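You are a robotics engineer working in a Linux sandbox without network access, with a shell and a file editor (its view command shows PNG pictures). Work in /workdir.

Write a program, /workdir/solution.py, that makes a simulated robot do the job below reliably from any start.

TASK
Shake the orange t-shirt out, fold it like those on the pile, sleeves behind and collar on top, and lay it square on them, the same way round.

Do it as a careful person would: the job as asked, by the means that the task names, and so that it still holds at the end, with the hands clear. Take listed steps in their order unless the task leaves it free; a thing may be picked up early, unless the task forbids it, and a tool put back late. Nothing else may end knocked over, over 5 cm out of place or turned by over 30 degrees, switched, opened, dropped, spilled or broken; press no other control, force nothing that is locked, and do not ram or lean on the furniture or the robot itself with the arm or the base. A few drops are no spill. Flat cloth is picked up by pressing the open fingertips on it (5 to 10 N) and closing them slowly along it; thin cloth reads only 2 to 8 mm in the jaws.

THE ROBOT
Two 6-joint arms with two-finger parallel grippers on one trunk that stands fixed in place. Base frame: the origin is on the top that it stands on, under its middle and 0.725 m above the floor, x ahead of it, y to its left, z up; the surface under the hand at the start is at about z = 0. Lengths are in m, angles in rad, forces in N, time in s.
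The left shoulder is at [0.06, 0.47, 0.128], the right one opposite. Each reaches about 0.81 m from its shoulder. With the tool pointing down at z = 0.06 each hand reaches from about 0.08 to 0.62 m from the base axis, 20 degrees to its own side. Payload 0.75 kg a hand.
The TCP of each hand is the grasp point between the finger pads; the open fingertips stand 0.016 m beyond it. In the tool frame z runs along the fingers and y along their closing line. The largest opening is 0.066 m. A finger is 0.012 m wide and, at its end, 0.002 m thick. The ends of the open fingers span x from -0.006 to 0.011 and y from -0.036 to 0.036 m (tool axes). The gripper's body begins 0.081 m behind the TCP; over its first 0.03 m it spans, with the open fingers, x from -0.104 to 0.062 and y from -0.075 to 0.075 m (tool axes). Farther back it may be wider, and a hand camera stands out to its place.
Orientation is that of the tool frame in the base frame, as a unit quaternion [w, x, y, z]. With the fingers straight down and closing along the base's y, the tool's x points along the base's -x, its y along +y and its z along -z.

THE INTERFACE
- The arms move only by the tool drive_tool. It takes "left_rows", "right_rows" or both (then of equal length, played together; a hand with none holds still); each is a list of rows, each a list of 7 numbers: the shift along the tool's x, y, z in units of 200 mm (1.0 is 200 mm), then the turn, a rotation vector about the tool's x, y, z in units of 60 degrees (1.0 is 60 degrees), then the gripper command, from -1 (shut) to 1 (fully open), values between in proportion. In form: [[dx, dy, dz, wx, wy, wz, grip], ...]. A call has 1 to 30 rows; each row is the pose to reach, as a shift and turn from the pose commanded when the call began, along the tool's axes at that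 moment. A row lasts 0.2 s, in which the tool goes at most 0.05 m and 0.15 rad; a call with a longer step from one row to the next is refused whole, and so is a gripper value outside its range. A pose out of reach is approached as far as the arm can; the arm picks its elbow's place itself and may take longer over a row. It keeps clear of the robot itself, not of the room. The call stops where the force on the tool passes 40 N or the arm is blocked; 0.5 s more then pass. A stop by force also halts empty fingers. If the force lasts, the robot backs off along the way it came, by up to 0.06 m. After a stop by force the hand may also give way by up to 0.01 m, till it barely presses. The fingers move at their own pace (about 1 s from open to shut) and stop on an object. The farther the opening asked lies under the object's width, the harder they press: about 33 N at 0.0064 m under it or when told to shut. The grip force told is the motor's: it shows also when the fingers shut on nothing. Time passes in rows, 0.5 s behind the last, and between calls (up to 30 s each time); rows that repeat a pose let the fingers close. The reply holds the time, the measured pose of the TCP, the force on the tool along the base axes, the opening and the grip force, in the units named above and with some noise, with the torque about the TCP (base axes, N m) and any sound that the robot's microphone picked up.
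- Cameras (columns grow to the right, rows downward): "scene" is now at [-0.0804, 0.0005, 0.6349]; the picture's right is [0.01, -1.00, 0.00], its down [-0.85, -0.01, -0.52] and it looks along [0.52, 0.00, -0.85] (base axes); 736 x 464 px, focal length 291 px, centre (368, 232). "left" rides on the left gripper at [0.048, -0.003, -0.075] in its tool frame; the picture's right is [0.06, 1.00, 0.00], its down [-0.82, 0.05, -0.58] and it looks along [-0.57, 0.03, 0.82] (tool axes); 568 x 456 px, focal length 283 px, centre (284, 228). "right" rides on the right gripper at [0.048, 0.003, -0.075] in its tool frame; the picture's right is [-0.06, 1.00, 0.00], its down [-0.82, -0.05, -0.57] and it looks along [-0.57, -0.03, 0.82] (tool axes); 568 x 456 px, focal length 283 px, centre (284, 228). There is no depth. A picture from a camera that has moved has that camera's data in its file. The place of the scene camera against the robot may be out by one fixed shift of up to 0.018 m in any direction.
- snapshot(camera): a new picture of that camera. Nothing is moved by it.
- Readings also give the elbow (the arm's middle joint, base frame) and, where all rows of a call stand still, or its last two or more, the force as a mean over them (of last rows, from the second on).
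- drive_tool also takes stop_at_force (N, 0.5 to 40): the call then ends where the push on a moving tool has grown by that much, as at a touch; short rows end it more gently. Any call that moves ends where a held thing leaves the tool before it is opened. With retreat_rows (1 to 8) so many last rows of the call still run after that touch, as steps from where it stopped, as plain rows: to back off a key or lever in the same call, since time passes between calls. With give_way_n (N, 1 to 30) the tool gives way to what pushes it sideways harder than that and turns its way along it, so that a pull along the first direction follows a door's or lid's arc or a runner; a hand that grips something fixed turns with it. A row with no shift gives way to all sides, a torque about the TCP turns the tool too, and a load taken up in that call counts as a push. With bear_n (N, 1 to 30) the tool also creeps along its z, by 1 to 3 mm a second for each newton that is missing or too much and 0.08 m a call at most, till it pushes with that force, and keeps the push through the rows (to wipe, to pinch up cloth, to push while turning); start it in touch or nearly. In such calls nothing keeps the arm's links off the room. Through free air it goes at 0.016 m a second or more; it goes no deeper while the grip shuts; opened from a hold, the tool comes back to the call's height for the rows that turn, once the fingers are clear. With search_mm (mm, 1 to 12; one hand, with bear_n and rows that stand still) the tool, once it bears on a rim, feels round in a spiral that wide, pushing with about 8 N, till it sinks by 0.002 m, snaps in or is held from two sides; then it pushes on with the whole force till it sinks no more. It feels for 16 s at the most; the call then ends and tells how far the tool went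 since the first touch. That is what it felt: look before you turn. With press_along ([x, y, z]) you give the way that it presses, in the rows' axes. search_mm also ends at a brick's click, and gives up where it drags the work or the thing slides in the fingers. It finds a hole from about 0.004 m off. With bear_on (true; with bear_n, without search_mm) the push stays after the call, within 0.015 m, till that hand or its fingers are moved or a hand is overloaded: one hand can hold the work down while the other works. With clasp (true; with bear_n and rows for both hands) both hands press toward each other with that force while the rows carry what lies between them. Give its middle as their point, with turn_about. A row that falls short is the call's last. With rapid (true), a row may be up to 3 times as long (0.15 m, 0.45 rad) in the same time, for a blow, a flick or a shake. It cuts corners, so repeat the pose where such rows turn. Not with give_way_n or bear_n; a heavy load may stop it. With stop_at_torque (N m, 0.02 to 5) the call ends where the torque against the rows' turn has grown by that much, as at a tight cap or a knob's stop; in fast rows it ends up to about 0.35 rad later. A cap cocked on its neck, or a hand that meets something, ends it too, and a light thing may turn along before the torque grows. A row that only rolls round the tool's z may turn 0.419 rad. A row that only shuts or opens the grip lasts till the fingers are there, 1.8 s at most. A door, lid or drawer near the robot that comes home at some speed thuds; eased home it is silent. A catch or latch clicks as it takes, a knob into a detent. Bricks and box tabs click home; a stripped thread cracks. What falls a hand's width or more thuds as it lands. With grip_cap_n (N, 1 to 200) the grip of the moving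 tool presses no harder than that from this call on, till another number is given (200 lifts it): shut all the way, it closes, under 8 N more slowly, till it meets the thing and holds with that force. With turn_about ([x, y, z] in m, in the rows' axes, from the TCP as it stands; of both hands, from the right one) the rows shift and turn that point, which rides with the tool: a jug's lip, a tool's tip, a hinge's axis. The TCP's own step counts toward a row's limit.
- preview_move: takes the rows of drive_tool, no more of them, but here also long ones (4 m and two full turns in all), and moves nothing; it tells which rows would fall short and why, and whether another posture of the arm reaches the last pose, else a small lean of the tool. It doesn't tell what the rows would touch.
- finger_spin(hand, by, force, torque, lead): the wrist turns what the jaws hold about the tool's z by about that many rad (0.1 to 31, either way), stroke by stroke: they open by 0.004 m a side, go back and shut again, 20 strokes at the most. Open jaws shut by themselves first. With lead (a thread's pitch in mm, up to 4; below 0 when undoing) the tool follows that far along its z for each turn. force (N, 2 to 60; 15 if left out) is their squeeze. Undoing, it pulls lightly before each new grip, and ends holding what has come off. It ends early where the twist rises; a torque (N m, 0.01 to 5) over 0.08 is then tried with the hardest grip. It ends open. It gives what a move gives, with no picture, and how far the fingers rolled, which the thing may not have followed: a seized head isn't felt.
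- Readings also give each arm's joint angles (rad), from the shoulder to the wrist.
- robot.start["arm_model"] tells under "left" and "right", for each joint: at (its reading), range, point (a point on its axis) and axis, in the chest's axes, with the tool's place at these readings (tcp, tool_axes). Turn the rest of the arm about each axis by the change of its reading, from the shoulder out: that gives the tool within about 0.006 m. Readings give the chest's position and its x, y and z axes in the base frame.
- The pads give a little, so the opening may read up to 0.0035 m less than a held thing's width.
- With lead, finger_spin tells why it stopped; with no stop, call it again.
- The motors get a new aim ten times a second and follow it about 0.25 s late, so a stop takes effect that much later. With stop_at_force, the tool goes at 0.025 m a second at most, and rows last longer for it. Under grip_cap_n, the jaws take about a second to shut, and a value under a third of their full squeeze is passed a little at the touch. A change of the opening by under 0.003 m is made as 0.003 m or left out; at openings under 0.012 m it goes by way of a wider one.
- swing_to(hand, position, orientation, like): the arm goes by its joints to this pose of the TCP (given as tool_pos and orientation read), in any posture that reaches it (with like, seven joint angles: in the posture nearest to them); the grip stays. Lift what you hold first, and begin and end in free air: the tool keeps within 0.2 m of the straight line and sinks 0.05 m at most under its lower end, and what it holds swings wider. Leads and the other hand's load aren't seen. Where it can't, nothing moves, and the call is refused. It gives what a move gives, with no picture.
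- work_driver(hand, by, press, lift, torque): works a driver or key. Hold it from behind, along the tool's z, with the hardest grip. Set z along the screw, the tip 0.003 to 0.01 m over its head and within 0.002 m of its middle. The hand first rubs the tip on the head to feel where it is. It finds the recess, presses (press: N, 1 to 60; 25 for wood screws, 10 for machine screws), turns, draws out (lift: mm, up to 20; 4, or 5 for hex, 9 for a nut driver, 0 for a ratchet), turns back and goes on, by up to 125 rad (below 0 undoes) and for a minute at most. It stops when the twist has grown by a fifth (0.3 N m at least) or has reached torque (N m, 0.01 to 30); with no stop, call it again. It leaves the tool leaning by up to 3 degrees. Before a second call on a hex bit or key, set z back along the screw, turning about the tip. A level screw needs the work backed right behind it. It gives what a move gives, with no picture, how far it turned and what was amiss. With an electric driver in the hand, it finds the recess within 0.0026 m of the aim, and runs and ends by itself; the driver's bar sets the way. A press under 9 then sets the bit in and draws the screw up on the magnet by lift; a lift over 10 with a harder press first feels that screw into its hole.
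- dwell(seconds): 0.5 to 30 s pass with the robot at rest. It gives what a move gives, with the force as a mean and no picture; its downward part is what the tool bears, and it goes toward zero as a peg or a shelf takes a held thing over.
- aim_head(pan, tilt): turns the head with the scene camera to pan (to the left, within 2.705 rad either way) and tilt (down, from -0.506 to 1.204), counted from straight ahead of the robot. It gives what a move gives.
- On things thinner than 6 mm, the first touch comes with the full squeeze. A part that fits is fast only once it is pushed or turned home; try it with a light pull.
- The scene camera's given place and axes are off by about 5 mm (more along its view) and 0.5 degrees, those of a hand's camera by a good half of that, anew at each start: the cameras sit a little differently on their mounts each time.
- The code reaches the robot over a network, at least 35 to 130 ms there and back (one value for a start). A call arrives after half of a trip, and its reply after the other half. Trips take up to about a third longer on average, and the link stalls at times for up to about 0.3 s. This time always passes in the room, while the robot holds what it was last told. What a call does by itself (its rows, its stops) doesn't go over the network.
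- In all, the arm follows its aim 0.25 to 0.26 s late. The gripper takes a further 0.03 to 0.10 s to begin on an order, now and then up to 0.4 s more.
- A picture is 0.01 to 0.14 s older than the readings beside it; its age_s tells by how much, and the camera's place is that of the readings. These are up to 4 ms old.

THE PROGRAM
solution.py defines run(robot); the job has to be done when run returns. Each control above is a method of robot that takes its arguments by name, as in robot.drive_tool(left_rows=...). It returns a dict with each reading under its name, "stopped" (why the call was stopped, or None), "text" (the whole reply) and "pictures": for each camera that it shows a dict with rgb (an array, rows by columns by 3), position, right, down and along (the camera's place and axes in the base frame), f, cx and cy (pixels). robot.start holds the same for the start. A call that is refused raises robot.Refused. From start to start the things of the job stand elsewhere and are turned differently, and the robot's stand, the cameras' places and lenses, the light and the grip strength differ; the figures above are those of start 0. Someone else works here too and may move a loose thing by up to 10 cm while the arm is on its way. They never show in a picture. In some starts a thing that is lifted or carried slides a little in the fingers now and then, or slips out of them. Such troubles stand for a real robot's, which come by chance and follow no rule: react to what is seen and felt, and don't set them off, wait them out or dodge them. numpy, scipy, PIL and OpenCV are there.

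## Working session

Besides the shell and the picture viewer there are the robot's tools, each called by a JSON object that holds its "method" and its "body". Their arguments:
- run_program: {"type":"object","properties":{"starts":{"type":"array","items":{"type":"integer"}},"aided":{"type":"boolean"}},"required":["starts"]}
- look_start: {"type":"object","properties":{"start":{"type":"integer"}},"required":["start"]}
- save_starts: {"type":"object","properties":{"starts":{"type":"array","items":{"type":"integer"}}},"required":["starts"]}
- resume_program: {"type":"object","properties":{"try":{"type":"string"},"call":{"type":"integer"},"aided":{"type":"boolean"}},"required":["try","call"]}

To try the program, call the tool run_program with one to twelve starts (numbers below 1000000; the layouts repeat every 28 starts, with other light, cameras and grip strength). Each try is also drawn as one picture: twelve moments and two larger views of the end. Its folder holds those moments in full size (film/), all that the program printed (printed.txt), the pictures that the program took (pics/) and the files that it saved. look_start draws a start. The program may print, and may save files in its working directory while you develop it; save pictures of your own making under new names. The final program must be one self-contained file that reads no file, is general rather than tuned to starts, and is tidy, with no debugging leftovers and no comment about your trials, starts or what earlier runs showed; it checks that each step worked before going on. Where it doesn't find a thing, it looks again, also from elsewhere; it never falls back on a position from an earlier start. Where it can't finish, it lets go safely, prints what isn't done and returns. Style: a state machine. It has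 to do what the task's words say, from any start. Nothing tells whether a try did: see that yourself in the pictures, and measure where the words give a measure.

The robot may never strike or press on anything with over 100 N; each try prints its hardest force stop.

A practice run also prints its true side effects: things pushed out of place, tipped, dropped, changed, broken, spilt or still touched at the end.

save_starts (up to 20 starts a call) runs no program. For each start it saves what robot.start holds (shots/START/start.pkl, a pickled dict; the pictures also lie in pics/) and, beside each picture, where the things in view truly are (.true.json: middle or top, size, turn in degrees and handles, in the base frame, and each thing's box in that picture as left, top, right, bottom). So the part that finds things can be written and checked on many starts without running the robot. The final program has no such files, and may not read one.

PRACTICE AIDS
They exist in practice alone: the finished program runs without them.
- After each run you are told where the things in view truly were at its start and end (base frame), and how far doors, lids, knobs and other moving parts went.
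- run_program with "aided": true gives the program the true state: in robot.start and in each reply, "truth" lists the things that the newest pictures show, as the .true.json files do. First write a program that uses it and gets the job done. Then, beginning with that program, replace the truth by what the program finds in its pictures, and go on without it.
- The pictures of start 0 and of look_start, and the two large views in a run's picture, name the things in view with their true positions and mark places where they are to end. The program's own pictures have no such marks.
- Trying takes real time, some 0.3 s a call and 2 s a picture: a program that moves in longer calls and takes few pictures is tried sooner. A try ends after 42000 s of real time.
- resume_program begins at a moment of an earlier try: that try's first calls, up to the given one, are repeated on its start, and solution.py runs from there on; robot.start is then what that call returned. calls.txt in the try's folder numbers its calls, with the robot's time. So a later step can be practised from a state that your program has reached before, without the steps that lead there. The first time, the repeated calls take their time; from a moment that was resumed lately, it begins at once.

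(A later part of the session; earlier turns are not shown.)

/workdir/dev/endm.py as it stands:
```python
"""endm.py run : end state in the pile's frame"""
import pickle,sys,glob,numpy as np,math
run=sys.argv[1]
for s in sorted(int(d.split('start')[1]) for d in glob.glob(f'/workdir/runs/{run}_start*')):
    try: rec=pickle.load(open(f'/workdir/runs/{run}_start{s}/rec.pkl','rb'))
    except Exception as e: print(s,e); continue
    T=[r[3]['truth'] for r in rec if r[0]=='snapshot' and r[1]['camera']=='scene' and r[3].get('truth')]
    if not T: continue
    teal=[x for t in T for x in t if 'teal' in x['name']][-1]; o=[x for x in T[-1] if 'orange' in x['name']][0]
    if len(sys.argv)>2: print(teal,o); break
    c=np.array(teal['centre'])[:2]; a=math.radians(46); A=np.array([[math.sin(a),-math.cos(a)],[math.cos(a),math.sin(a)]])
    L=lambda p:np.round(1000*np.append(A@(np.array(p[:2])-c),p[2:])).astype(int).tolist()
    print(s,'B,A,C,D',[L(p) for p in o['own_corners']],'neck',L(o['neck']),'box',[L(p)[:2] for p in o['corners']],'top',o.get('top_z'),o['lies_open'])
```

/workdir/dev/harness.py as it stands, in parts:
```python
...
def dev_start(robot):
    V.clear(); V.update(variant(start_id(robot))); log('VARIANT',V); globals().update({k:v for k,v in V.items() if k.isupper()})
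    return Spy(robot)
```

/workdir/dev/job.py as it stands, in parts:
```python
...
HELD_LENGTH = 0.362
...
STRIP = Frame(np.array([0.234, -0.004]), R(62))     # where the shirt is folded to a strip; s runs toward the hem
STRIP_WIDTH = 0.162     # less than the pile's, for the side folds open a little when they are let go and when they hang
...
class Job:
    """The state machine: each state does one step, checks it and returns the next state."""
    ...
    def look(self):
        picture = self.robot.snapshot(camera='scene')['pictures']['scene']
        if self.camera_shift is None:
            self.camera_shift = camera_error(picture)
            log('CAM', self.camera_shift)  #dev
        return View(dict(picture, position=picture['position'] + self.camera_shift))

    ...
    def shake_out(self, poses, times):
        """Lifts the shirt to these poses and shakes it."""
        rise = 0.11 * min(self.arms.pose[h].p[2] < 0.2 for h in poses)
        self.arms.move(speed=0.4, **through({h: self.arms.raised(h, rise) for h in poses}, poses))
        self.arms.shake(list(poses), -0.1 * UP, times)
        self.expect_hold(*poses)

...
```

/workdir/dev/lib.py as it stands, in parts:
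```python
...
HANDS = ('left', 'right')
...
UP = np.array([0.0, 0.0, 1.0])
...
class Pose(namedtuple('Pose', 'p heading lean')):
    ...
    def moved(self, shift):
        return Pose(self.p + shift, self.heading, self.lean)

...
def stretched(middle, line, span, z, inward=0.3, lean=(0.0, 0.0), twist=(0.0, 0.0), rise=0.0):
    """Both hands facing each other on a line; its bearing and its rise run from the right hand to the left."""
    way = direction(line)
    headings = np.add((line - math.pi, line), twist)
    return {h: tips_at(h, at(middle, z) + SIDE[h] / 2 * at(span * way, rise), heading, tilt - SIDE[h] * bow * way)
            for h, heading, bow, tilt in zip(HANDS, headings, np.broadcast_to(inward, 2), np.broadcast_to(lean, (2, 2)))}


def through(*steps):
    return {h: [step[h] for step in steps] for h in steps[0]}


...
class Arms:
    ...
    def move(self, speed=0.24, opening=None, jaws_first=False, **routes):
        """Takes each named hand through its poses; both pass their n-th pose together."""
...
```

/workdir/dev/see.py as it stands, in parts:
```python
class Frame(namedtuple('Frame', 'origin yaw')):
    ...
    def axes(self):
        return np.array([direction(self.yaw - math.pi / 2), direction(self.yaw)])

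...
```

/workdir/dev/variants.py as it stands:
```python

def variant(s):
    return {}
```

View /workdir/dev/o.png

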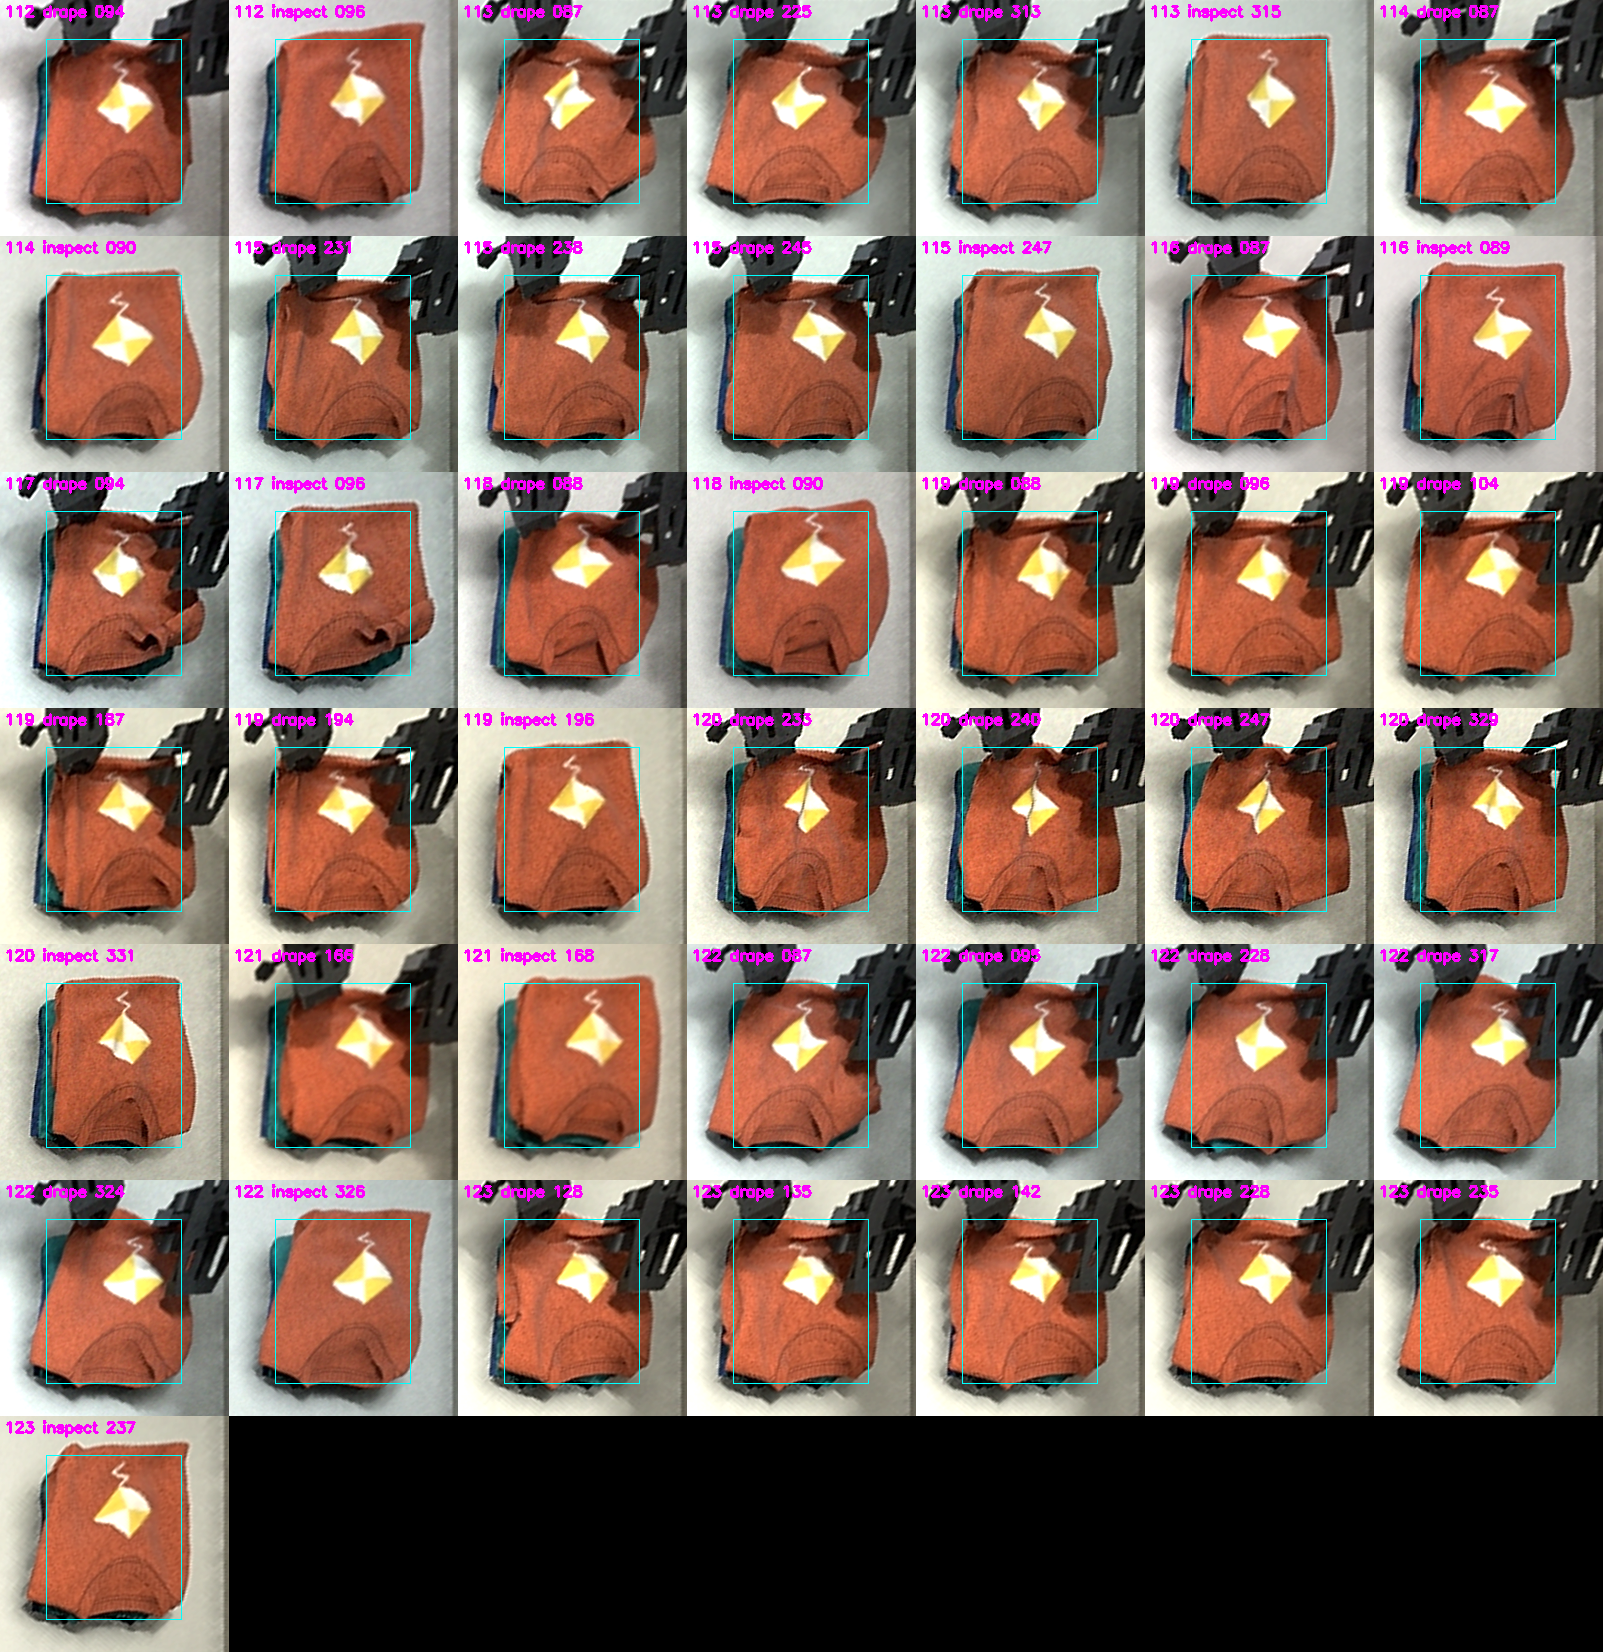

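```bash
cd /workdir/runs; ls -ld --time-style=full-iso 023_*/calls.txt | awk '{print $7,$9}'; ls | sed 's/_start.*//' | sort | uniq -c; ls 021_start16; grep -E "t=" 021_start16/log.txt | awk '{print $1,$2,$3}' | sed -n '1p;10p;30p;50p;60p'; grep -E "^(AT|PINCH|PACKET|STRIP)" 021_start16/log.txt | tail -12; cd ../dev; python endm.py 021; python endm.py 021 x | head -3
```

```text
00:00:00.000000000 023_start112/calls.txt
00:00:00.000000000 023_start113/calls.txt
00:00:00.000000000 023_start114/calls.txt
00:00:00.000000000 023_start115/calls.txt
00:00:00.000000000 023_start116/calls.txt
00:00:00.000000000 023_start117/calls.txt
00:00:00.000000000 023_start118/calls.txt
00:00:00.000000000 023_start119/calls.txt
00:00:00.000000000 023_start120/calls.txt
00:00:00.000000000 023_start121/calls.txt
00:00:00.000000000 023_start122/calls.txt
00:00:00.000000000 023_start123/calls.txt
      1 002
      1 004
      4 005
     12 006
      4 007
     12 008
     12 009
     12 010
      1 011
      1 012
     12 013
     12 014
     12 015
     12 016
     12 017
     12 018
     12 019
     12 020
     12 021
     12 023
calls.txt
film.png
log.txt
printed.txt
rec.pkl
solution.py
#4 t=3.2 (11s)
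#15 t=26.5 (907s)
#43 t=80.3 (2837s)
#69 t=134.4 (4640s)
PINCH left [0.272 0.299 0.025] [0.271 0.3   0.019] 0.003
PINCH left [0.332 0.225 0.025] [0.331 0.225 0.02 ] 0.003
PINCH right [ 0.161 -0.006  0.025] [ 0.16  -0.005  0.02 ] 0.005
STRIP [0.233 0.001] 62.637 [0.168 0.171 0.171 0.171 0.171 0.172 0.175 0.176 0.176] 0.429 0.003 neck 0.001 creases 0.0
PINCH left [0.191 0.028 0.024] [0.19  0.025 0.021] 0.007
PINCH right [ 0.271 -0.013  0.028] [ 0.271 -0.013  0.021] 0.007
AT [-0.044 -0.136  0.25 ] [ 0.041 -0.136  0.26 ] 0.091
AT [-0.044 -0.064  0.183] [ 0.046 -0.07   0.181] 0.091
AT [-0.045  0.023  0.097] [0.044 0.018 0.109] 0.091
AT [-0.045  0.086  0.068] [0.048 0.085 0.057] 0.091
PACKET [-0.09   0.11  -0.109  0.106] w 0.2 neck 0.001 pile 0.193 0.216 0
PACKET [-0.089  0.107 -0.105  0.121] w 0.196 neck 0.011 pile 0.193 0.216 0
1 B,A,C,D [[-214, 71, 2], [-300, 53, 1], [-109, -250, 18], [-181, -226, 1]] neck [-170, -353, 3] box [[-361, 40], [-208, -379], [-77, -280], [-194, 80]] top 0.034 0.5
2 B,A,C,D [[50, -72, 52], [-61, -84, 43], [23, -60, 51], [19, -61, 48]] neck [-15, -106, 43] box [[-89, 113], [-120, -87], [95, -79], [84, 109]] top 0.083 0.31
12 B,A,C,D [[-298, -351, 324], [-359, -321, 88], [-312, -371, 213], [-253, -330, 98]] neck [-279, -342, 306] box [[-375, -257], [-321, -382], [-240, -339], [-309, -217]] top 0.38 0.12
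15 B,A,C,D [[20, -32, 54], [4, -42, 55], [41, -37, 61], [120, -26, 1]] neck [-40, -112, 49] box [[-75, 117], [-82, -97], [143, -41], [88, 112]] top 0.083 0.31
16 B,A,C,D [[94, -67, 45], [-52, -109, 47], [55, -26, 65], [3, -29, 57]] neck [3, -93, 43] box [[-98, 97], [-85, -104], [104, -65], [80, 115]] top 0.079 0.28
17 B,A,C,D [[38, -75, 56], [-42, -45, 52], [-4, -65, 61], [-15, -34, 65]] neck [14, -101, 52] box [[-93, 115], [-87, -95], [95, -88], [76, 117]] top 0.08 0.29
18 B,A,C,D [[50, -67, 50], [-49, -66, 52], [44, -59, 61], [-23, -45, 48]] neck [16, -108, 43] box [[-89, 104], [-92, -106], [105, -77], [68, 121]] top 0.083 0.3
19 B,A,C,D [[79, -74, 48], [-60, -95, 47], [39, -54, 64], [2, -28, 49]] neck [-31, -102, 43] box [[-77, 110], [-118, -88], [99, -65], [82, 111]] top 0.078 0.29
20 B,A,C,D [[55, -70, 48], [-64, -94, 46], [27, -37, 71], [15, -53, 50]] neck [-17, -110, 43] box [[-97, 98], [-115, -98], [65, -100], [87, 105]] top 0.081 0.3
21 B,A,C,D [[50, -59, 51], [-63, -82, 48], [49, -31, 70], [-28, -48, 55]] neck [-10, -90, 43] box [[-69, 119], [-100, -81], [94, -70], [89, 117]] top 0.083 0.28
25 B,A,C,D [[56, -72, 50], [-51, -74, 45], [65, -24, 62], [10, -32, 51]] neck [0, -91, 43] box [[-79, 113], [-85, -88], [92, -86], [90, 118]] top 0.074 0.28
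26 B,A,C,D [[56, -78, 46], [-25, -60, 52], [46, -47, 63], [6, -51, 46]] neck [4, -108, 43] box [[-76, 109], [-94, -98], [93, -87], [92, 100]] top 0.082 0.27
{'name': 'folded teal t-shirt', 'centre': [0.48, -0.06, 0.031], 'size': [0.189, 0.229, 0.021], 'yaw': 136.0, 'tilt': 0, 'foot_top_z': [0.021, 0.042]} {'name': 'orange t-shirt', 'centre': [0.218, -0.027, 0.01], 'corners': [[0.248, 0.219, 0.031], [0.067, -0.188, 0.031], [0.23, -0.208, 0.007], [0.396, 0.132, 0.003]], 'top_z': 0.034, 'own_corners': [[0.375, 0.14, 0.002], [0.301, 0.186, 0.001], [0.228, -0.164, 0.018], [0.193, -0.097, 0.001]], 'lies_open': 0.5, 'neck': [0.113, -0.196, 0.003]}
```

```bash
cd /workdir/dev; for f in job_015.py job_016.py job_017.py job_018.py job_019.py job_020.py; do echo "=== $f"; grep -A1 -E "^    def " $f | grep -E '"""|def ' | sed -n '1,200p' | grep -E -A1 "take_strip|drape|fold|release|take_fold|press|pat|smooth|nudge|lay_on|halve" | cut -c1-170; done; for r in 013 014 015 016 017 018 019 020; do echo $r $(grep -h VARIANT ../runs/${r}_start*/log.txt 2>/dev/null | sort | uniq -c | tr '\n' ';' | cut -c1-700); done
```

```text
=== job_015.py
        """The near shoulder's pinch spot on the fold line; also notes which face is up."""
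    def find_hem(self, shape, yaw, near):
        """The hem's pinch spot on the fold line."""
    def survey(self):
--
    def fold_sides(self):
        """Held along one fold line, the shirt is laid there and back, which puts both sides under it."""
    def fold_onto_pile(self):
        """Lifts the strip at its middle, so that it hangs in two, and drapes it over the pile."""
    def recover(self):
=== job_016.py
        """The near shoulder's pinch spot on the fold line; also notes which face is up."""
    def find_hem(self, shape, yaw, near):
        """The hem's pinch spot on the fold line."""
    def survey(self):
--
    def fold_sides(self):
        """Held along one fold line, the shirt is laid there and back, which puts both sides under it."""
    def fold_in_half(self):
        """Takes the strip at its middle and draws it over its own hem, which turns the lower half under."""
    def lay_on_pile(self):
        """Takes all layers at both shoulders, lets the fold hang and drapes the shirt over the pile."""
    def recover(self):
=== job_017.py
        """The near shoulder's pinch spot on the fold line; also notes which face is up."""
    def find_hem(self, shape, yaw, near):
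        """The hem's pinch spot on the fold line."""
    def survey(self):
--
    def fold_sides(self):
        """Held along one fold line, the shirt is laid there and back, which puts both sides under it."""
    def turn_hem_under(self):
--
    def fold_in_half(self):
        """Takes the strip at its middle and draws it on over its own hem."""
--
    def lay_on_pile(self):
        """Lets the fold hang and drapes the shirt over the pile, from its far end to its near one."""
    def recover(self):
=== job_018.py
        """The near shoulder's pinch spot on the fold line; also notes which face is up."""
    def find_hem(self, shape, yaw, near):
        """The hem's pinch spot on the fold line."""
    def survey(self):
--
    def fold_sides(self):
        """Held along one fold line, the shirt is laid there and back, which puts both sides under it."""
    def take_strip(self):
        """Pinches the strip at its middle, through both of the sides that lie under it."""
--
    def drape(self):
        """Draws the two hanging halves over the pile, from its near end to its far one."""
    def recover(self):
=== job_019.py
        """The left hand changes from its sleeve to the hem, on the line of the first side fold."""
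    def lay_by_diagonal(self):
--
        """The right hand changes from its sleeve to the shoulder, on the line of the first side fold."""
    def fold_sides(self):
        """Held along one fold line, the shirt is laid there and back, which puts both sides and sleeves under it."""
    def take_strip(self):
        """Pinches the strip at its middle, through both of the sides that lie under it."""
    def drape(self):
        """Draws the two hanging halves over the pile, from its near end to its far one, the collar's half on top."""
    def inspect(self):
=== job_020.py
        """The left hand changes from its sleeve to the hem, on the line of the first side fold."""
    def lay_by_diagonal(self):
--
        """The right hand changes from its sleeve to the shoulder, on the line of the first side fold."""
    def fold_sides(self):
        """Held along one fold line, the shirt is laid there and back, which puts both sides and sleeves under it."""
    def take_strip(self):
        """Pinches the strip at its middle, through both of the sides that lie under it."""
    def drape(self):
        """Draws the two hanging halves over the pile, from its near end to its far one, the collar's half on top."""
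    def inspect(self):
013
014 1 VARIANT {'troubles': 1, 'span': 0.353, 'tilt': 0.15, 'end': 0.075, 'peel': 0.0, 'lift': 0.5, 'open': 0.04, 'ready': (-0.145, 0.225)}; 1 VARIANT {'troubles': 1, 'span': 0.353, 'tilt': 0.15, 'end': 0.075, 'peel': 0.07, 'lift': 0.24, 'open': 0.032, 'ready': (-0.12, 0.25), 'first': 'right'}; 1 VARIANT {'troubles': 1, 'span': 0.353, 'tilt': 0.15, 'end': 0.085, 'peel': 0.0, 'lift': 0.24, 'open': 0.032, 'ready': (-0.145, 0.225)}; 1 VARIANT {'troubles': 1, 'span': 0.353, 'tilt': 0.3, 'end': 0.075, 'peel': 0.0, 'lift': 0.24, 'open': 0.04, 'ready': (-0.145, 0.225)}; 1 VARIANT {'troubles': 1, 'span': 0.353, 'tilt': 0.3, 'end': 0.075, 'peel': 0.0, 'lift': 0.5, 'open': 0.032,
015 1 VARIANT {'troubles': 1, 'span': 0.357, 'tilt': 0.25, 'turnz': 0.19, 'flick': 0.0, 'tilted': (0.28, 0.24), 'open': 0.04, 'force': 6.0, 'quick': True, 'inset': 0.05}; 1 VARIANT {'troubles': 1, 'span': 0.357, 'tilt': 0.25, 'turnz': 0.19, 'flick': 0.0, 'tilted': (0.28, 0.24), 'open': 0.048, 'force': 6.0, 'quick': True, 'inset': 0.05}; 1 VARIANT {'troubles': 1, 'span': 0.357, 'tilt': 0.25, 'turnz': 0.19, 'flick': 0.0, 'tilted': (0.31, 0.17), 'open': 0.04, 'force': 9.0, 'quick': True, 'inset': 0.06}; 1 VARIANT {'troubles': 1, 'span': 0.357, 'tilt': 0.25, 'turnz': 0.19, 'flick': 0.07, 'tilted': (0.28, 0.24), 'open': 0.04, 'force': 6.0, 'quick': False, 'inset': 0.06}; 1 V
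016 1 VARIANT {'troubles': 0, 'turnz': 0.175, 'tiltl': 0.25, 'down': ((-0.02, 0.085), (0.025, 0.04)), 'peel': [(0.03, 0.05), (0.28, 0.05)], 'open': 0.044, 'tilt2': 0.25, 'frac': 0.5, 'bite': 0.014, 'lean3': 0.8}; 1 VARIANT {'troubles': 0, 'turnz': 0.175, 'tiltl': 0.25, 'down': ((-0.02, 0.085), (0.025, 0.04)), 'peel': [(0.04, 0.06), (0.26, 0.11)], 'open': 0.056, 'tilt2': 0.25, 'frac': 1.0, 'bite': 0.008, 'lean3': 0.8}; 1 VARIANT {'troubles': 0, 'turnz': 0.175, 'tiltl': 0.45, 'down': ((-0.02, 0.085), (0.025, 0.04)), 'peel': [(0.02, 0.075), (0.28, 0.075)], 'open': 0.056, 'tilt2': 0.25, 'frac': 1.0, 'bite': 0.008, 'lean3': 0.35}; 1 VARIANT {'troubles': 0, 'turnz': 0.175, 'tiltl'
017 1 VARIANT {'troubles': 0, 'turnz': 0.19, 'tiltl': 0.35, 'down': ((-0.02, 0.09), (0.025, 0.042)), 'mid': -0.002, 'lean3': 0.15, 'tuck': 0.085, 'roll': [(-0.02, 0.075), (0.02, 0.06), (0.05, 0.028)], 'peel': [(0.025, 0.055), (0.09, 0.1), (0.17, 0.09), (0.235, 0.028)], 'grab': [(0.008, 0.2, 0.056, 7.0), (-0.004, 0.08, 0.056, 7.0)]}; 1 VARIANT {'troubles': 0, 'turnz': 0.19, 'tiltl': 0.35, 'down': ((-0.02, 0.09), (0.025, 0.042)), 'mid': -0.002, 'lean3': 0.5, 'tuck': 0.1, 'roll': [(-0.025, 0.09), (0.02, 0.07), (0.06, 0.028)], 'peel': [(0.03, 0.05), (0.08, 0.075), (0.19, 0.07), (0.235, 0.028)], 'grab': [(0.004, 0.15, 0.064, 9.0), (-0.004, 0.08, 0.056, 7.0)]}; 1 VARIANT {'troubles': 0
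018 1 VARIANT {'troubles': 0, 'turnz': 0.192, 'inset': 0.04, 'leans': (0.62, 0.03), 'open': 0.05, 'mid': -0.005, 'again': 1, 'lean3': -0.25, 'free': 0.03, 'wipe': 0.04}; 1 VARIANT {'troubles': 0, 'turnz': 0.192, 'inset': 0.04, 'leans': (0.65, 0.0), 'open': 0.056, 'mid': 0.0, 'again': 0, 'lean3': -0.25, 'free': 0.02, 'wipe': 0.025}; 1 VARIANT {'troubles': 0, 'turnz': 0.192, 'inset': 0.046, 'leans': (0.52, 0.18), 'open': 0.05, 'mid': -0.005, 'again': 1, 'lean3': -0.45, 'free': 0.02, 'wipe': 0.04}; 1 VARIANT {'troubles': 0, 'turnz': 0.192, 'inset': 0.046, 'leans': (0.62, 0.03), 'open': 0.056, 'mid': 0.0, 'again': 0, 'lean3': -0.45, 'free': 0.03, 'wipe': 0.025}; 1 VARIANT {
019 1 VARIANT {'limit': 100, 'leans': (0.62, 0.03), 'over': (0.7, -0.05), 'inset': 0.04, 'taut': 0.004, 'mid': 0.002, 'lean3': -0.45}; 1 VARIANT {'limit': 100, 'leans': (0.62, 0.03), 'over': (0.7, -0.05), 'inset': 0.04, 'taut': 0.01, 'mid': 0.006, 'lean3': -0.15}; 1 VARIANT {'limit': 100, 'leans': (0.62, 0.03), 'over': (0.7, -0.05), 'inset': 0.043, 'taut': 0.004, 'mid': 0.006, 'lean3': -0.45}; 1 VARIANT {'limit': 100, 'leans': (0.62, 0.03), 'over': (0.7, -0.05), 'inset': 0.043, 'taut': 0.01, 'mid': 0.002, 'lean3': -0.15}; 1 VARIANT {'limit': 100, 'leans': (0.62, 0.03), 'over': (0.7, -0.05), 'inset': 0.046, 'taut': 0.004, 'mid': 0.002, 'lean3': -0.15}; 1 VARIANT {'l
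020 1 VARIANT {'limit': 170, 'twist': (110, 50), 'inset': 0.036, 'taut': 0.009}; 1 VARIANT {'limit': 170, 'twist': (110, 50), 'inset': 0.036, 'taut': 0.014}; 2 VARIANT {'limit': 170, 'twist': (110, 50), 'inset': 0.04, 'taut': 0.009}; 2 VARIANT {'limit': 170, 'twist': (110, 50), 'inset': 0.04, 'taut': 0.014}; 2 VARIANT {'limit': 170, 'twist': (65, 120), 'inset': 0.036, 'taut': 0.009}; 1 VARIANT {'limit': 170, 'twist': (65, 120), 'inset': 0.036, 'taut': 0.014}; 1 VARIANT {'limit': 170, 'twist': (65, 120), 'inset': 0.04, 'taut': 0.009}; 2 VARIANT {'limit': 170, 'twist': (65, 120), 'inset': 0.04, 'taut': 0.014};
```

```bash
cd /workdir/dev; COLS=8 RES=.0016 python tg.py 023 'check_strip' strip; cp o.png o1.png; COLS=3 RES=.0007 python tg.py 023 'inspect' pile 117,118,121,116,120,122; cp o.png o2.png
```

```text
(no output)
```

View /workdir/dev/o1.png

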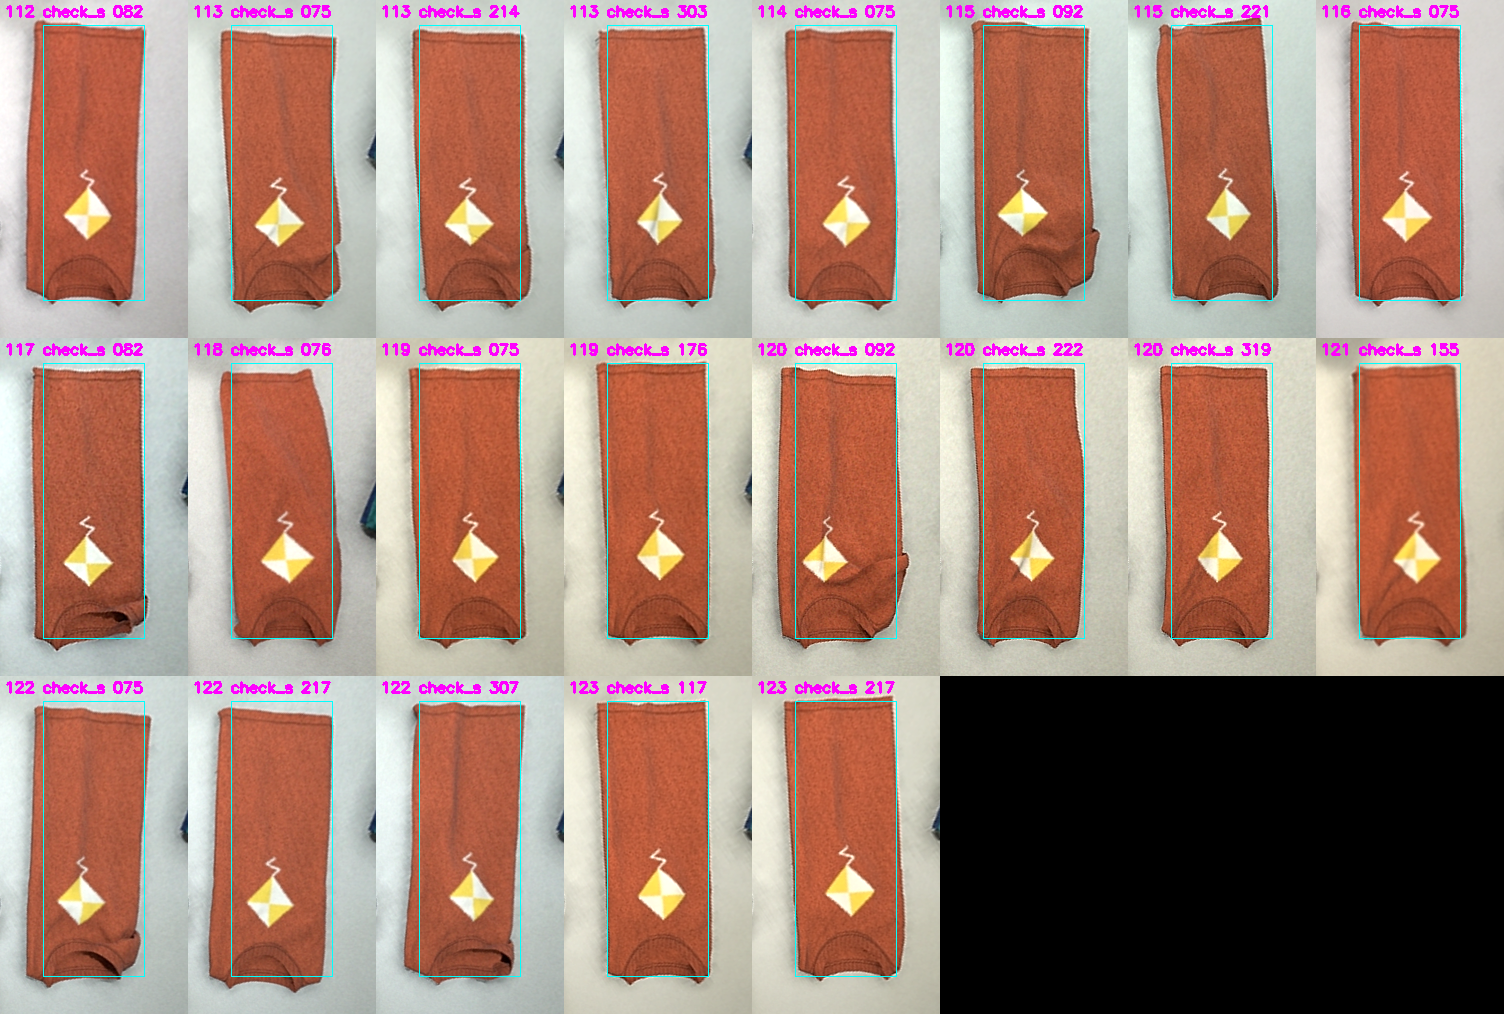

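View /workdir/dev/o2.png

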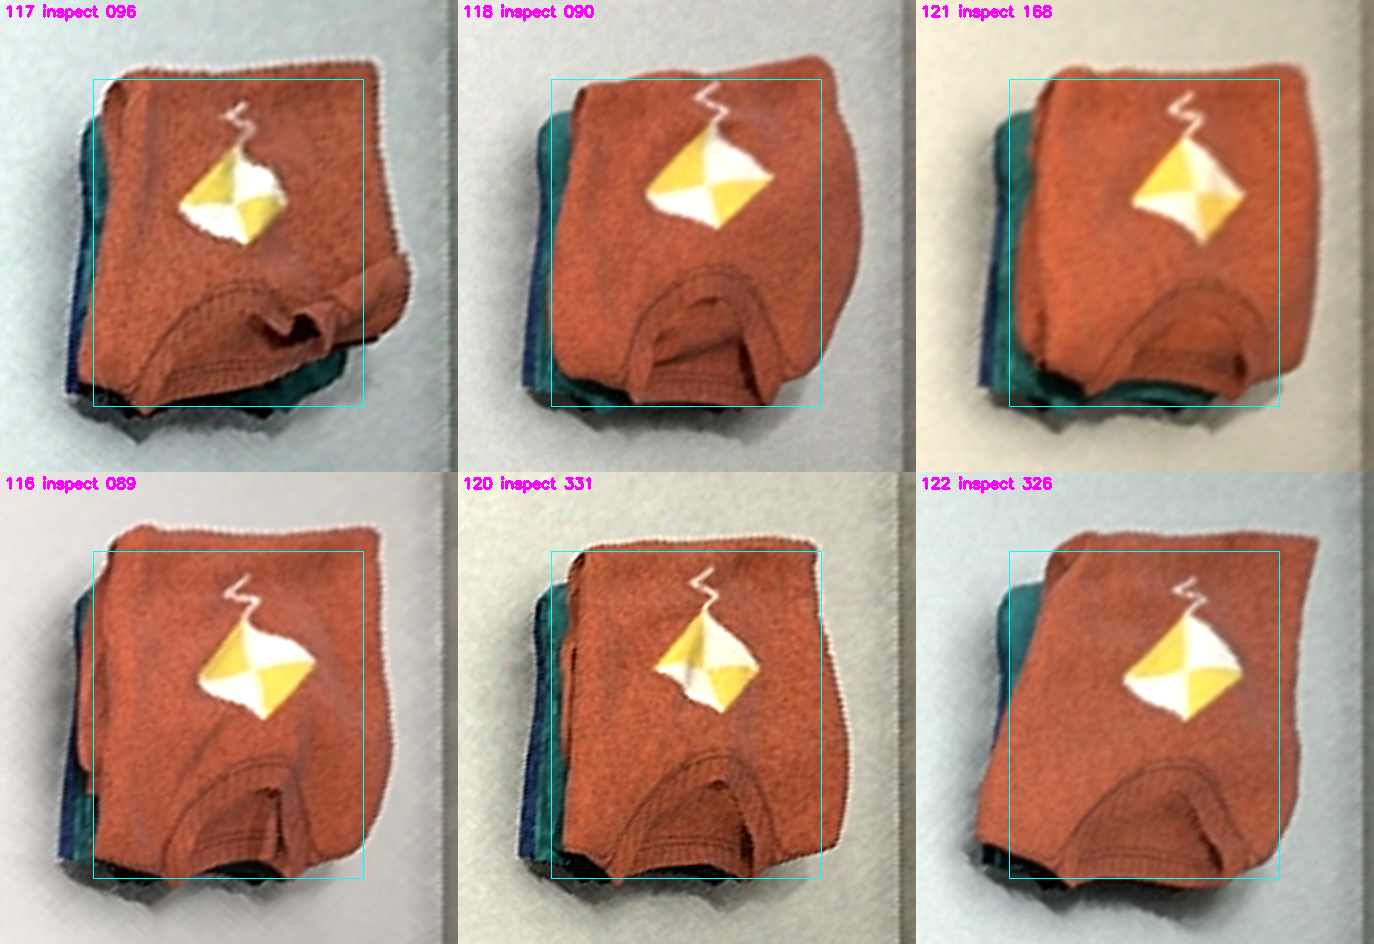

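```bash
cd /workdir/dev; COLS=10 RES=.0019 python tg.py 023 'fold_sides' strip; cp o.png o1.png; COLS=6 RES=.0028 python tg.py 023 'take_shoulder' flat; cp o.png o2.png
```

```text
(no output)
```

View /workdir/dev/o1.png

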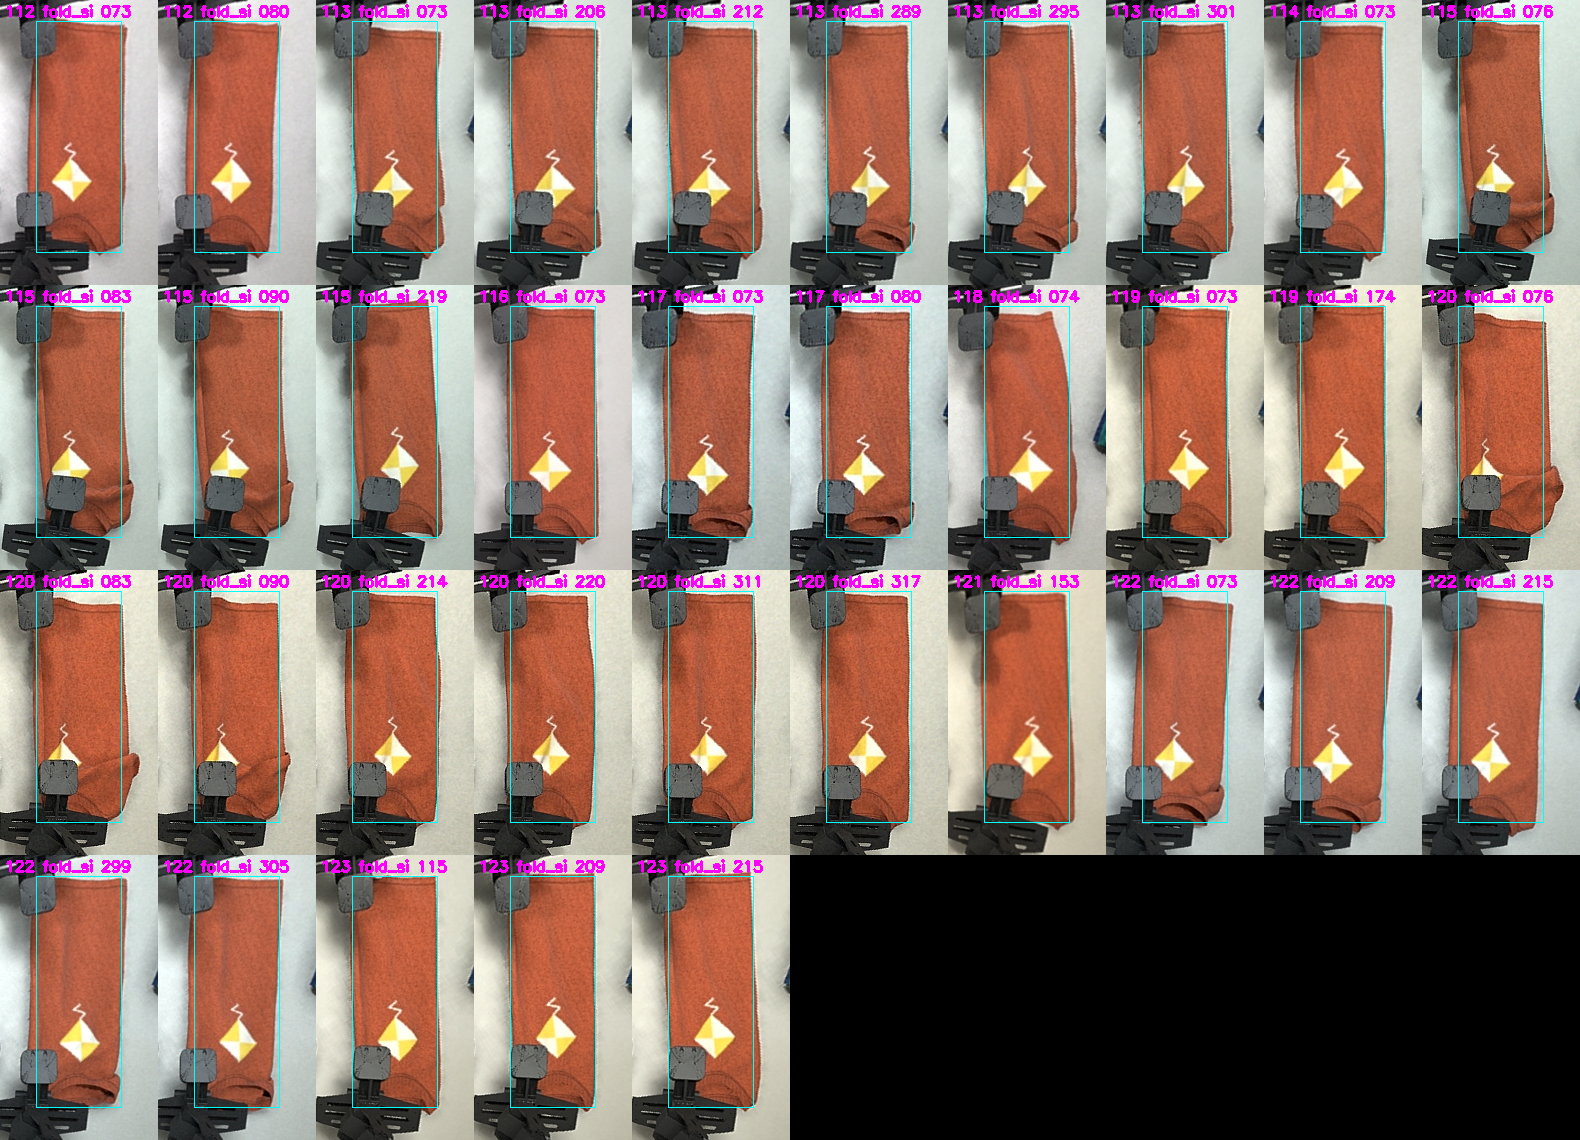

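View /workdir/dev/o2.png

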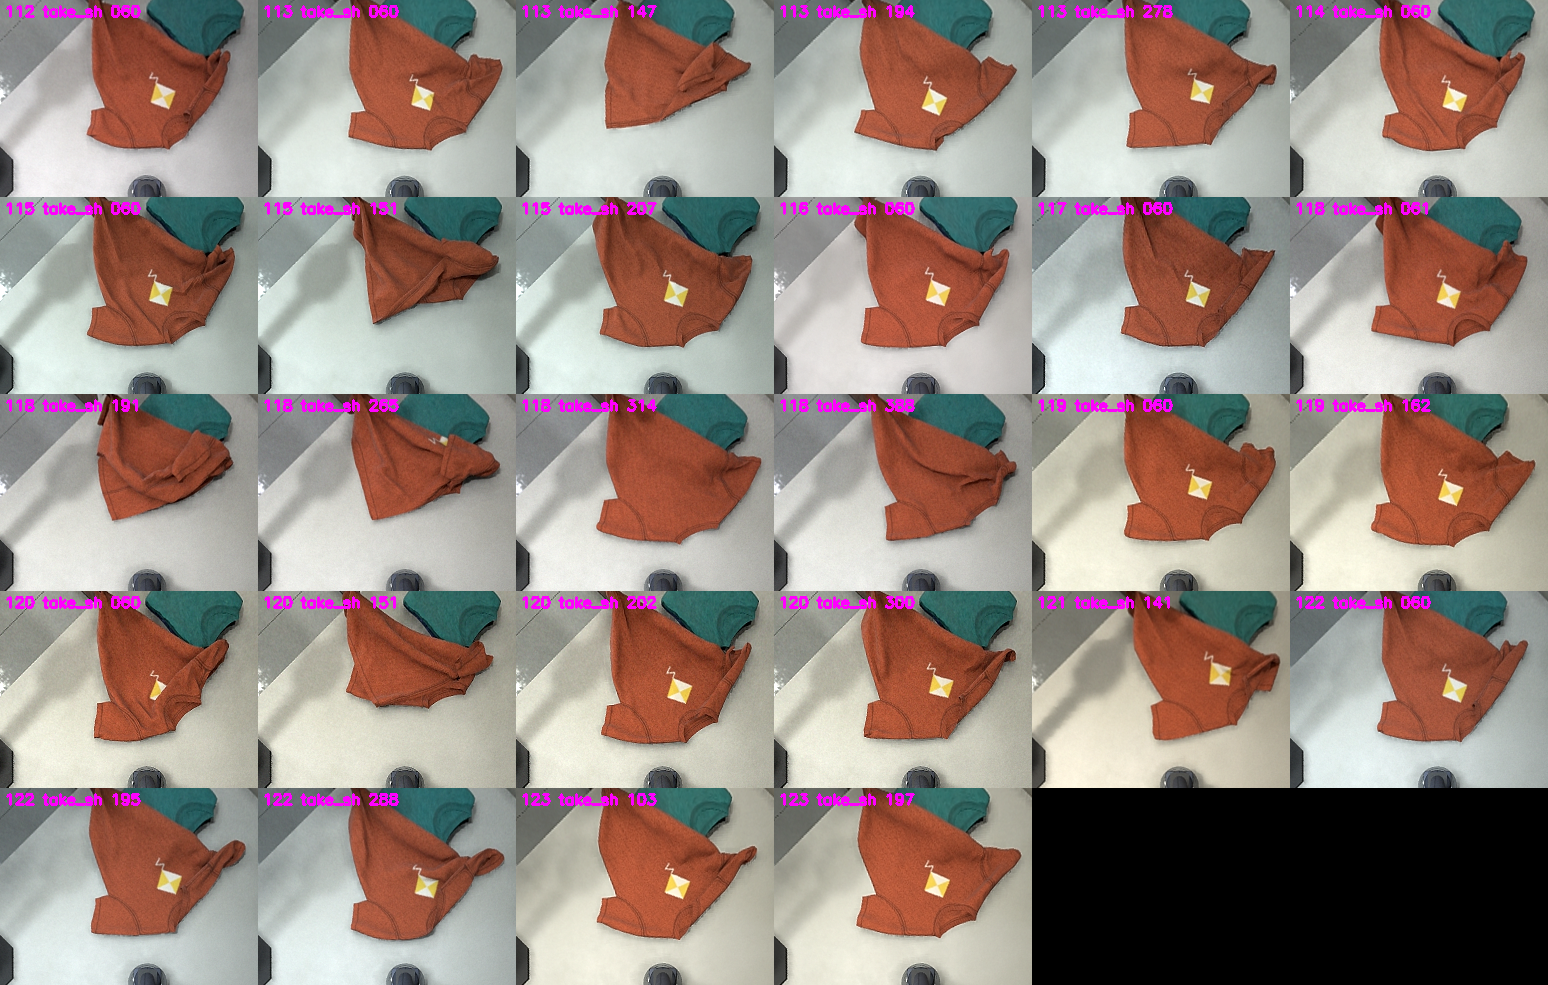

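```bash
cd /workdir; cp solution.py dev/solution_023.py; for s in 113 115 117 120 122; do echo $s; grep -E "LOOK take_shoulder1|LOOK check_strip" runs/023_start$s/log.txt | while read a b c t; do n=$(grep -E " $t s snapshot" runs/023_start$s/calls.txt | cut -d' ' -f1); echo "  $b $c t=$t call $n: $(sed -n "$((n+1)),$((n+5))p" runs/023_start$s/calls.txt | awk '{printf "%s@%s ",$1,$2}')"; done; done
cd dev; cat > x1.py <<'EOF'


def run(robot):
    robot = dev_start(robot)
    job = Job(robot); robot.arms = job.arms
    for h in HANDS: job.arms.pose[h] = job.arms.pose[h].moved(-0.003 * UP)
    back = -STRIP.axes()[0]
    def fold(tag, pre=None, twist=(0, 0), span=HELD_LENGTH, land=0.0, inward=0.0, times=3):
        CUR.update(state=tag, k=0); turn = STRIP_WIDTH + 0.015; self = job
        def line(near, z, inw=0.3, lean=0.0, rise=0.0, k=1.0):
            leans = -lean * np.outer((0.35, 0.25), back)
            return stretched(STRIP.origin + near * back, STRIP.yaw, math.sqrt(span ** 2 - rise ** 2), z, np.add(inw, (0, k * inward)), leans, np.multiply(twist, k), rise=rise)
        if pre:
            self.shake_out(stretched(STRIP.origin + 0.045, STRIP.yaw, math.sqrt(span ** 2 - pre ** 2), 0.44, (0.3, 0.6), twist=twist, rise=pre), 3)
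        if times:
            self.shake_out(stretched(STRIP.origin + 0.045, STRIP.yaw, span, 0.44, (0.45, 0.45 + inward), twist=twist), times)
        self.arms.move(speed=0.3, **line(0.075, 0.365, 0.4, rise=land))
        self.look()
        self.arms.move(speed=0.2, **through(line(0.075, 0.335, 0.4, rise=land), line(0.02, 0.3, rise=land), line(-0.06, turn + 0.05, rise=0.5 * land), line(-0.135, turn)))
        self.look()
        self.arms.move(speed=0.2, **through(line(-0.07, turn - 0.03, lean=0.4), line(-0.02, 0.087, (0.1, 0.3), 0.9, k=.5),
                                            line(0.027, 0.04, (0.1, 0.3), 1.0, k=0), line(0.082, 0.019, (0.1, 0.3), 1.0, k=0)))
        self.look()
    for tag, kw in PLAN: fold(tag, **kw)
EOF
cat > xb.sh <<'EOF'
# xb.sh experiment.py 'PLAN=...'
cd /workdir/dev; (cat head.py lib.py see.py fitting.py harness.py ids.py variants.py job.py $1; echo; echo "$2") > ../solution.py
EOF
sh xb.sh x1.py "PLAN=[('base',{}),('pre',dict(pre=.16,times=0)),('base2',{})]"
```

```text
113
  take_shoulder1 063_right.png t=105.2 call 53: 54@106.0 55@113.9 56@116.1 57@119.1 58@120.3 
  check_strip 075_scene.png t=128.8 call 63: 64@131.3 65@132.4 66@140.2 67@142.3 68@144.1 
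  take_shoulder1 150_right.png t=263.4 call 129: 130@264.2 131@267.9 132@271.3 133@273.9 134@274.0 
  take_shoulder1 197_right.png t=349.9 call 173: 174@350.8 175@354.4 176@356.7 177@359.8 178@361.0 
  check_strip 214_scene.png t=380.9 call 189: 190@383.2 191@384.3 192@392.7 193@394.8 194@396.6 
  take_shoulder1 281_right.png t=515.9 call 255: 256@516.8 257@524.6 258@526.8 259@529.8 260@531.0 
  check_strip 303_scene.png t=562.2 call 277: 278@564.6 279@565.6 280@574.0 281@576.1 282@577.9 
115
  take_shoulder1 063_right.png t=98.9 call 53: 54@99.8 55@108.1 56@110.0 57@118.1 58@120.1 
  check_strip 092_scene.png t=155.3 call 77: 78@157.7 79@158.6 80@162.2 81@165.3 82@167.7 
  take_shoulder1 210_right.png t=376.7 call 187: 188@377.5 189@385.9 190@387.9 191@391.0 192@392.2 
  check_strip 221_scene.png t=400.3 call 197: 198@402.6 199@403.6 200@408.4 201@410.4 202@412.6 
117
  take_shoulder1 063_right.png t=90.4 call 53: 54@91.3 55@99.1 56@101.0 57@104.0 58@105.2 
  check_strip 082_scene.png t=124.8 call 69: 70@128.1 71@129.1 72@137.4 73@139.4 74@141.2 
120
  take_shoulder1 063_right.png t=99.4 call 53: 54@100.2 55@108.1 56@109.9 57@117.9 58@120.1 
  check_strip 092_scene.png t=156.1 call 77: 78@158.9 79@159.9 80@163.6 81@166.8 82@169.2 
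  take_shoulder1 154_right.png t=275.0 call 134: 135@275.9 136@279.5 137@283.8 138@286.1 139@286.2 
  take_shoulder1 205_right.png t=369.5 call 183: 184@370.4 185@378.2 186@380.3 187@383.2 188@384.5 
  check_strip 222_scene.png t=404.2 call 199: 200@407.4 201@408.5 202@416.9 203@418.9 204@421.6 
  take_shoulder1 303_right.png t=556.1 call 279: 280@556.9 281@564.8 282@566.8 283@569.6 284@570.8 
  check_strip 319_scene.png t=590.7 call 295: 296@594.1 297@595.2 298@603.4 299@605.5 300@607.7 
122
  take_shoulder1 063_right.png t=96.2 call 53: 54@97.0 55@104.9 56@107.0 57@109.9 58@111.1 
  check_strip 075_scene.png t=119.8 call 63: 64@122.8 65@123.8 66@132.2 67@134.2 68@136.2 
  take_shoulder1 198_right.png t=345.7 call 175: 176@346.5 177@349.9 178@351.8 179@360.4 180@362.4 
  check_strip 217_scene.png t=386.1 call 193: 194@389.4 195@390.4 196@398.6 197@400.6 198@402.4 
  take_shoulder1 291_right.png t=531.5 call 266: 267@532.3 268@540.3 269@542.5 270@545.4 271@546.6 
  check_strip 307_scene.png t=567.0 call 282: 283@569.7 284@570.8 285@579.8 286@581.8 287@583.6 
```

{"method": "resume_program", "body": {"try": "023_start117", "call": 55, "aided": true}}

```text
start 117: the program ran to its end; ended at 134 s after 24 calls; force stops 0; side effects: guest tee is still touched; picture: runs/024_start117/film.png
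truly, at the start (base frame, m): orange t-shirt middle [0.163, 0.157, 0.03], its own corners (two of the hem, then the upper outer ends) [[0.197, 0.17, 0.002], [0.227, 0.119, 0.002], [0.218, 0.16, 0.023], [0.137, 0.135, 0.001]], the middle of its top edge [0.178, 0.086, 0.003], 21% lying open
truly, at the end (base frame, m): orange t-shirt middle [0.217, -0.021, 0.01], its own corners (two of the hem, then the upper outer ends) [[0.378, 0.15, 0.002], [0.3, 0.191, 0.002], [0.223, -0.154, 0.019], [0.146, -0.066, 0.001]], the middle of its top edge [0.128, -0.198, 0.002], 50% lying open; folded teal t-shirt middle [0.48, -0.06, 0.031], turned 136.0 degrees; folded blue t-shirt middle [0.484, -0.061, 0.01], turned 134.0 degrees
```

```bash
ls /workdir/runs | tail -3
```

```text
023_start122
023_start123
024_start117
```

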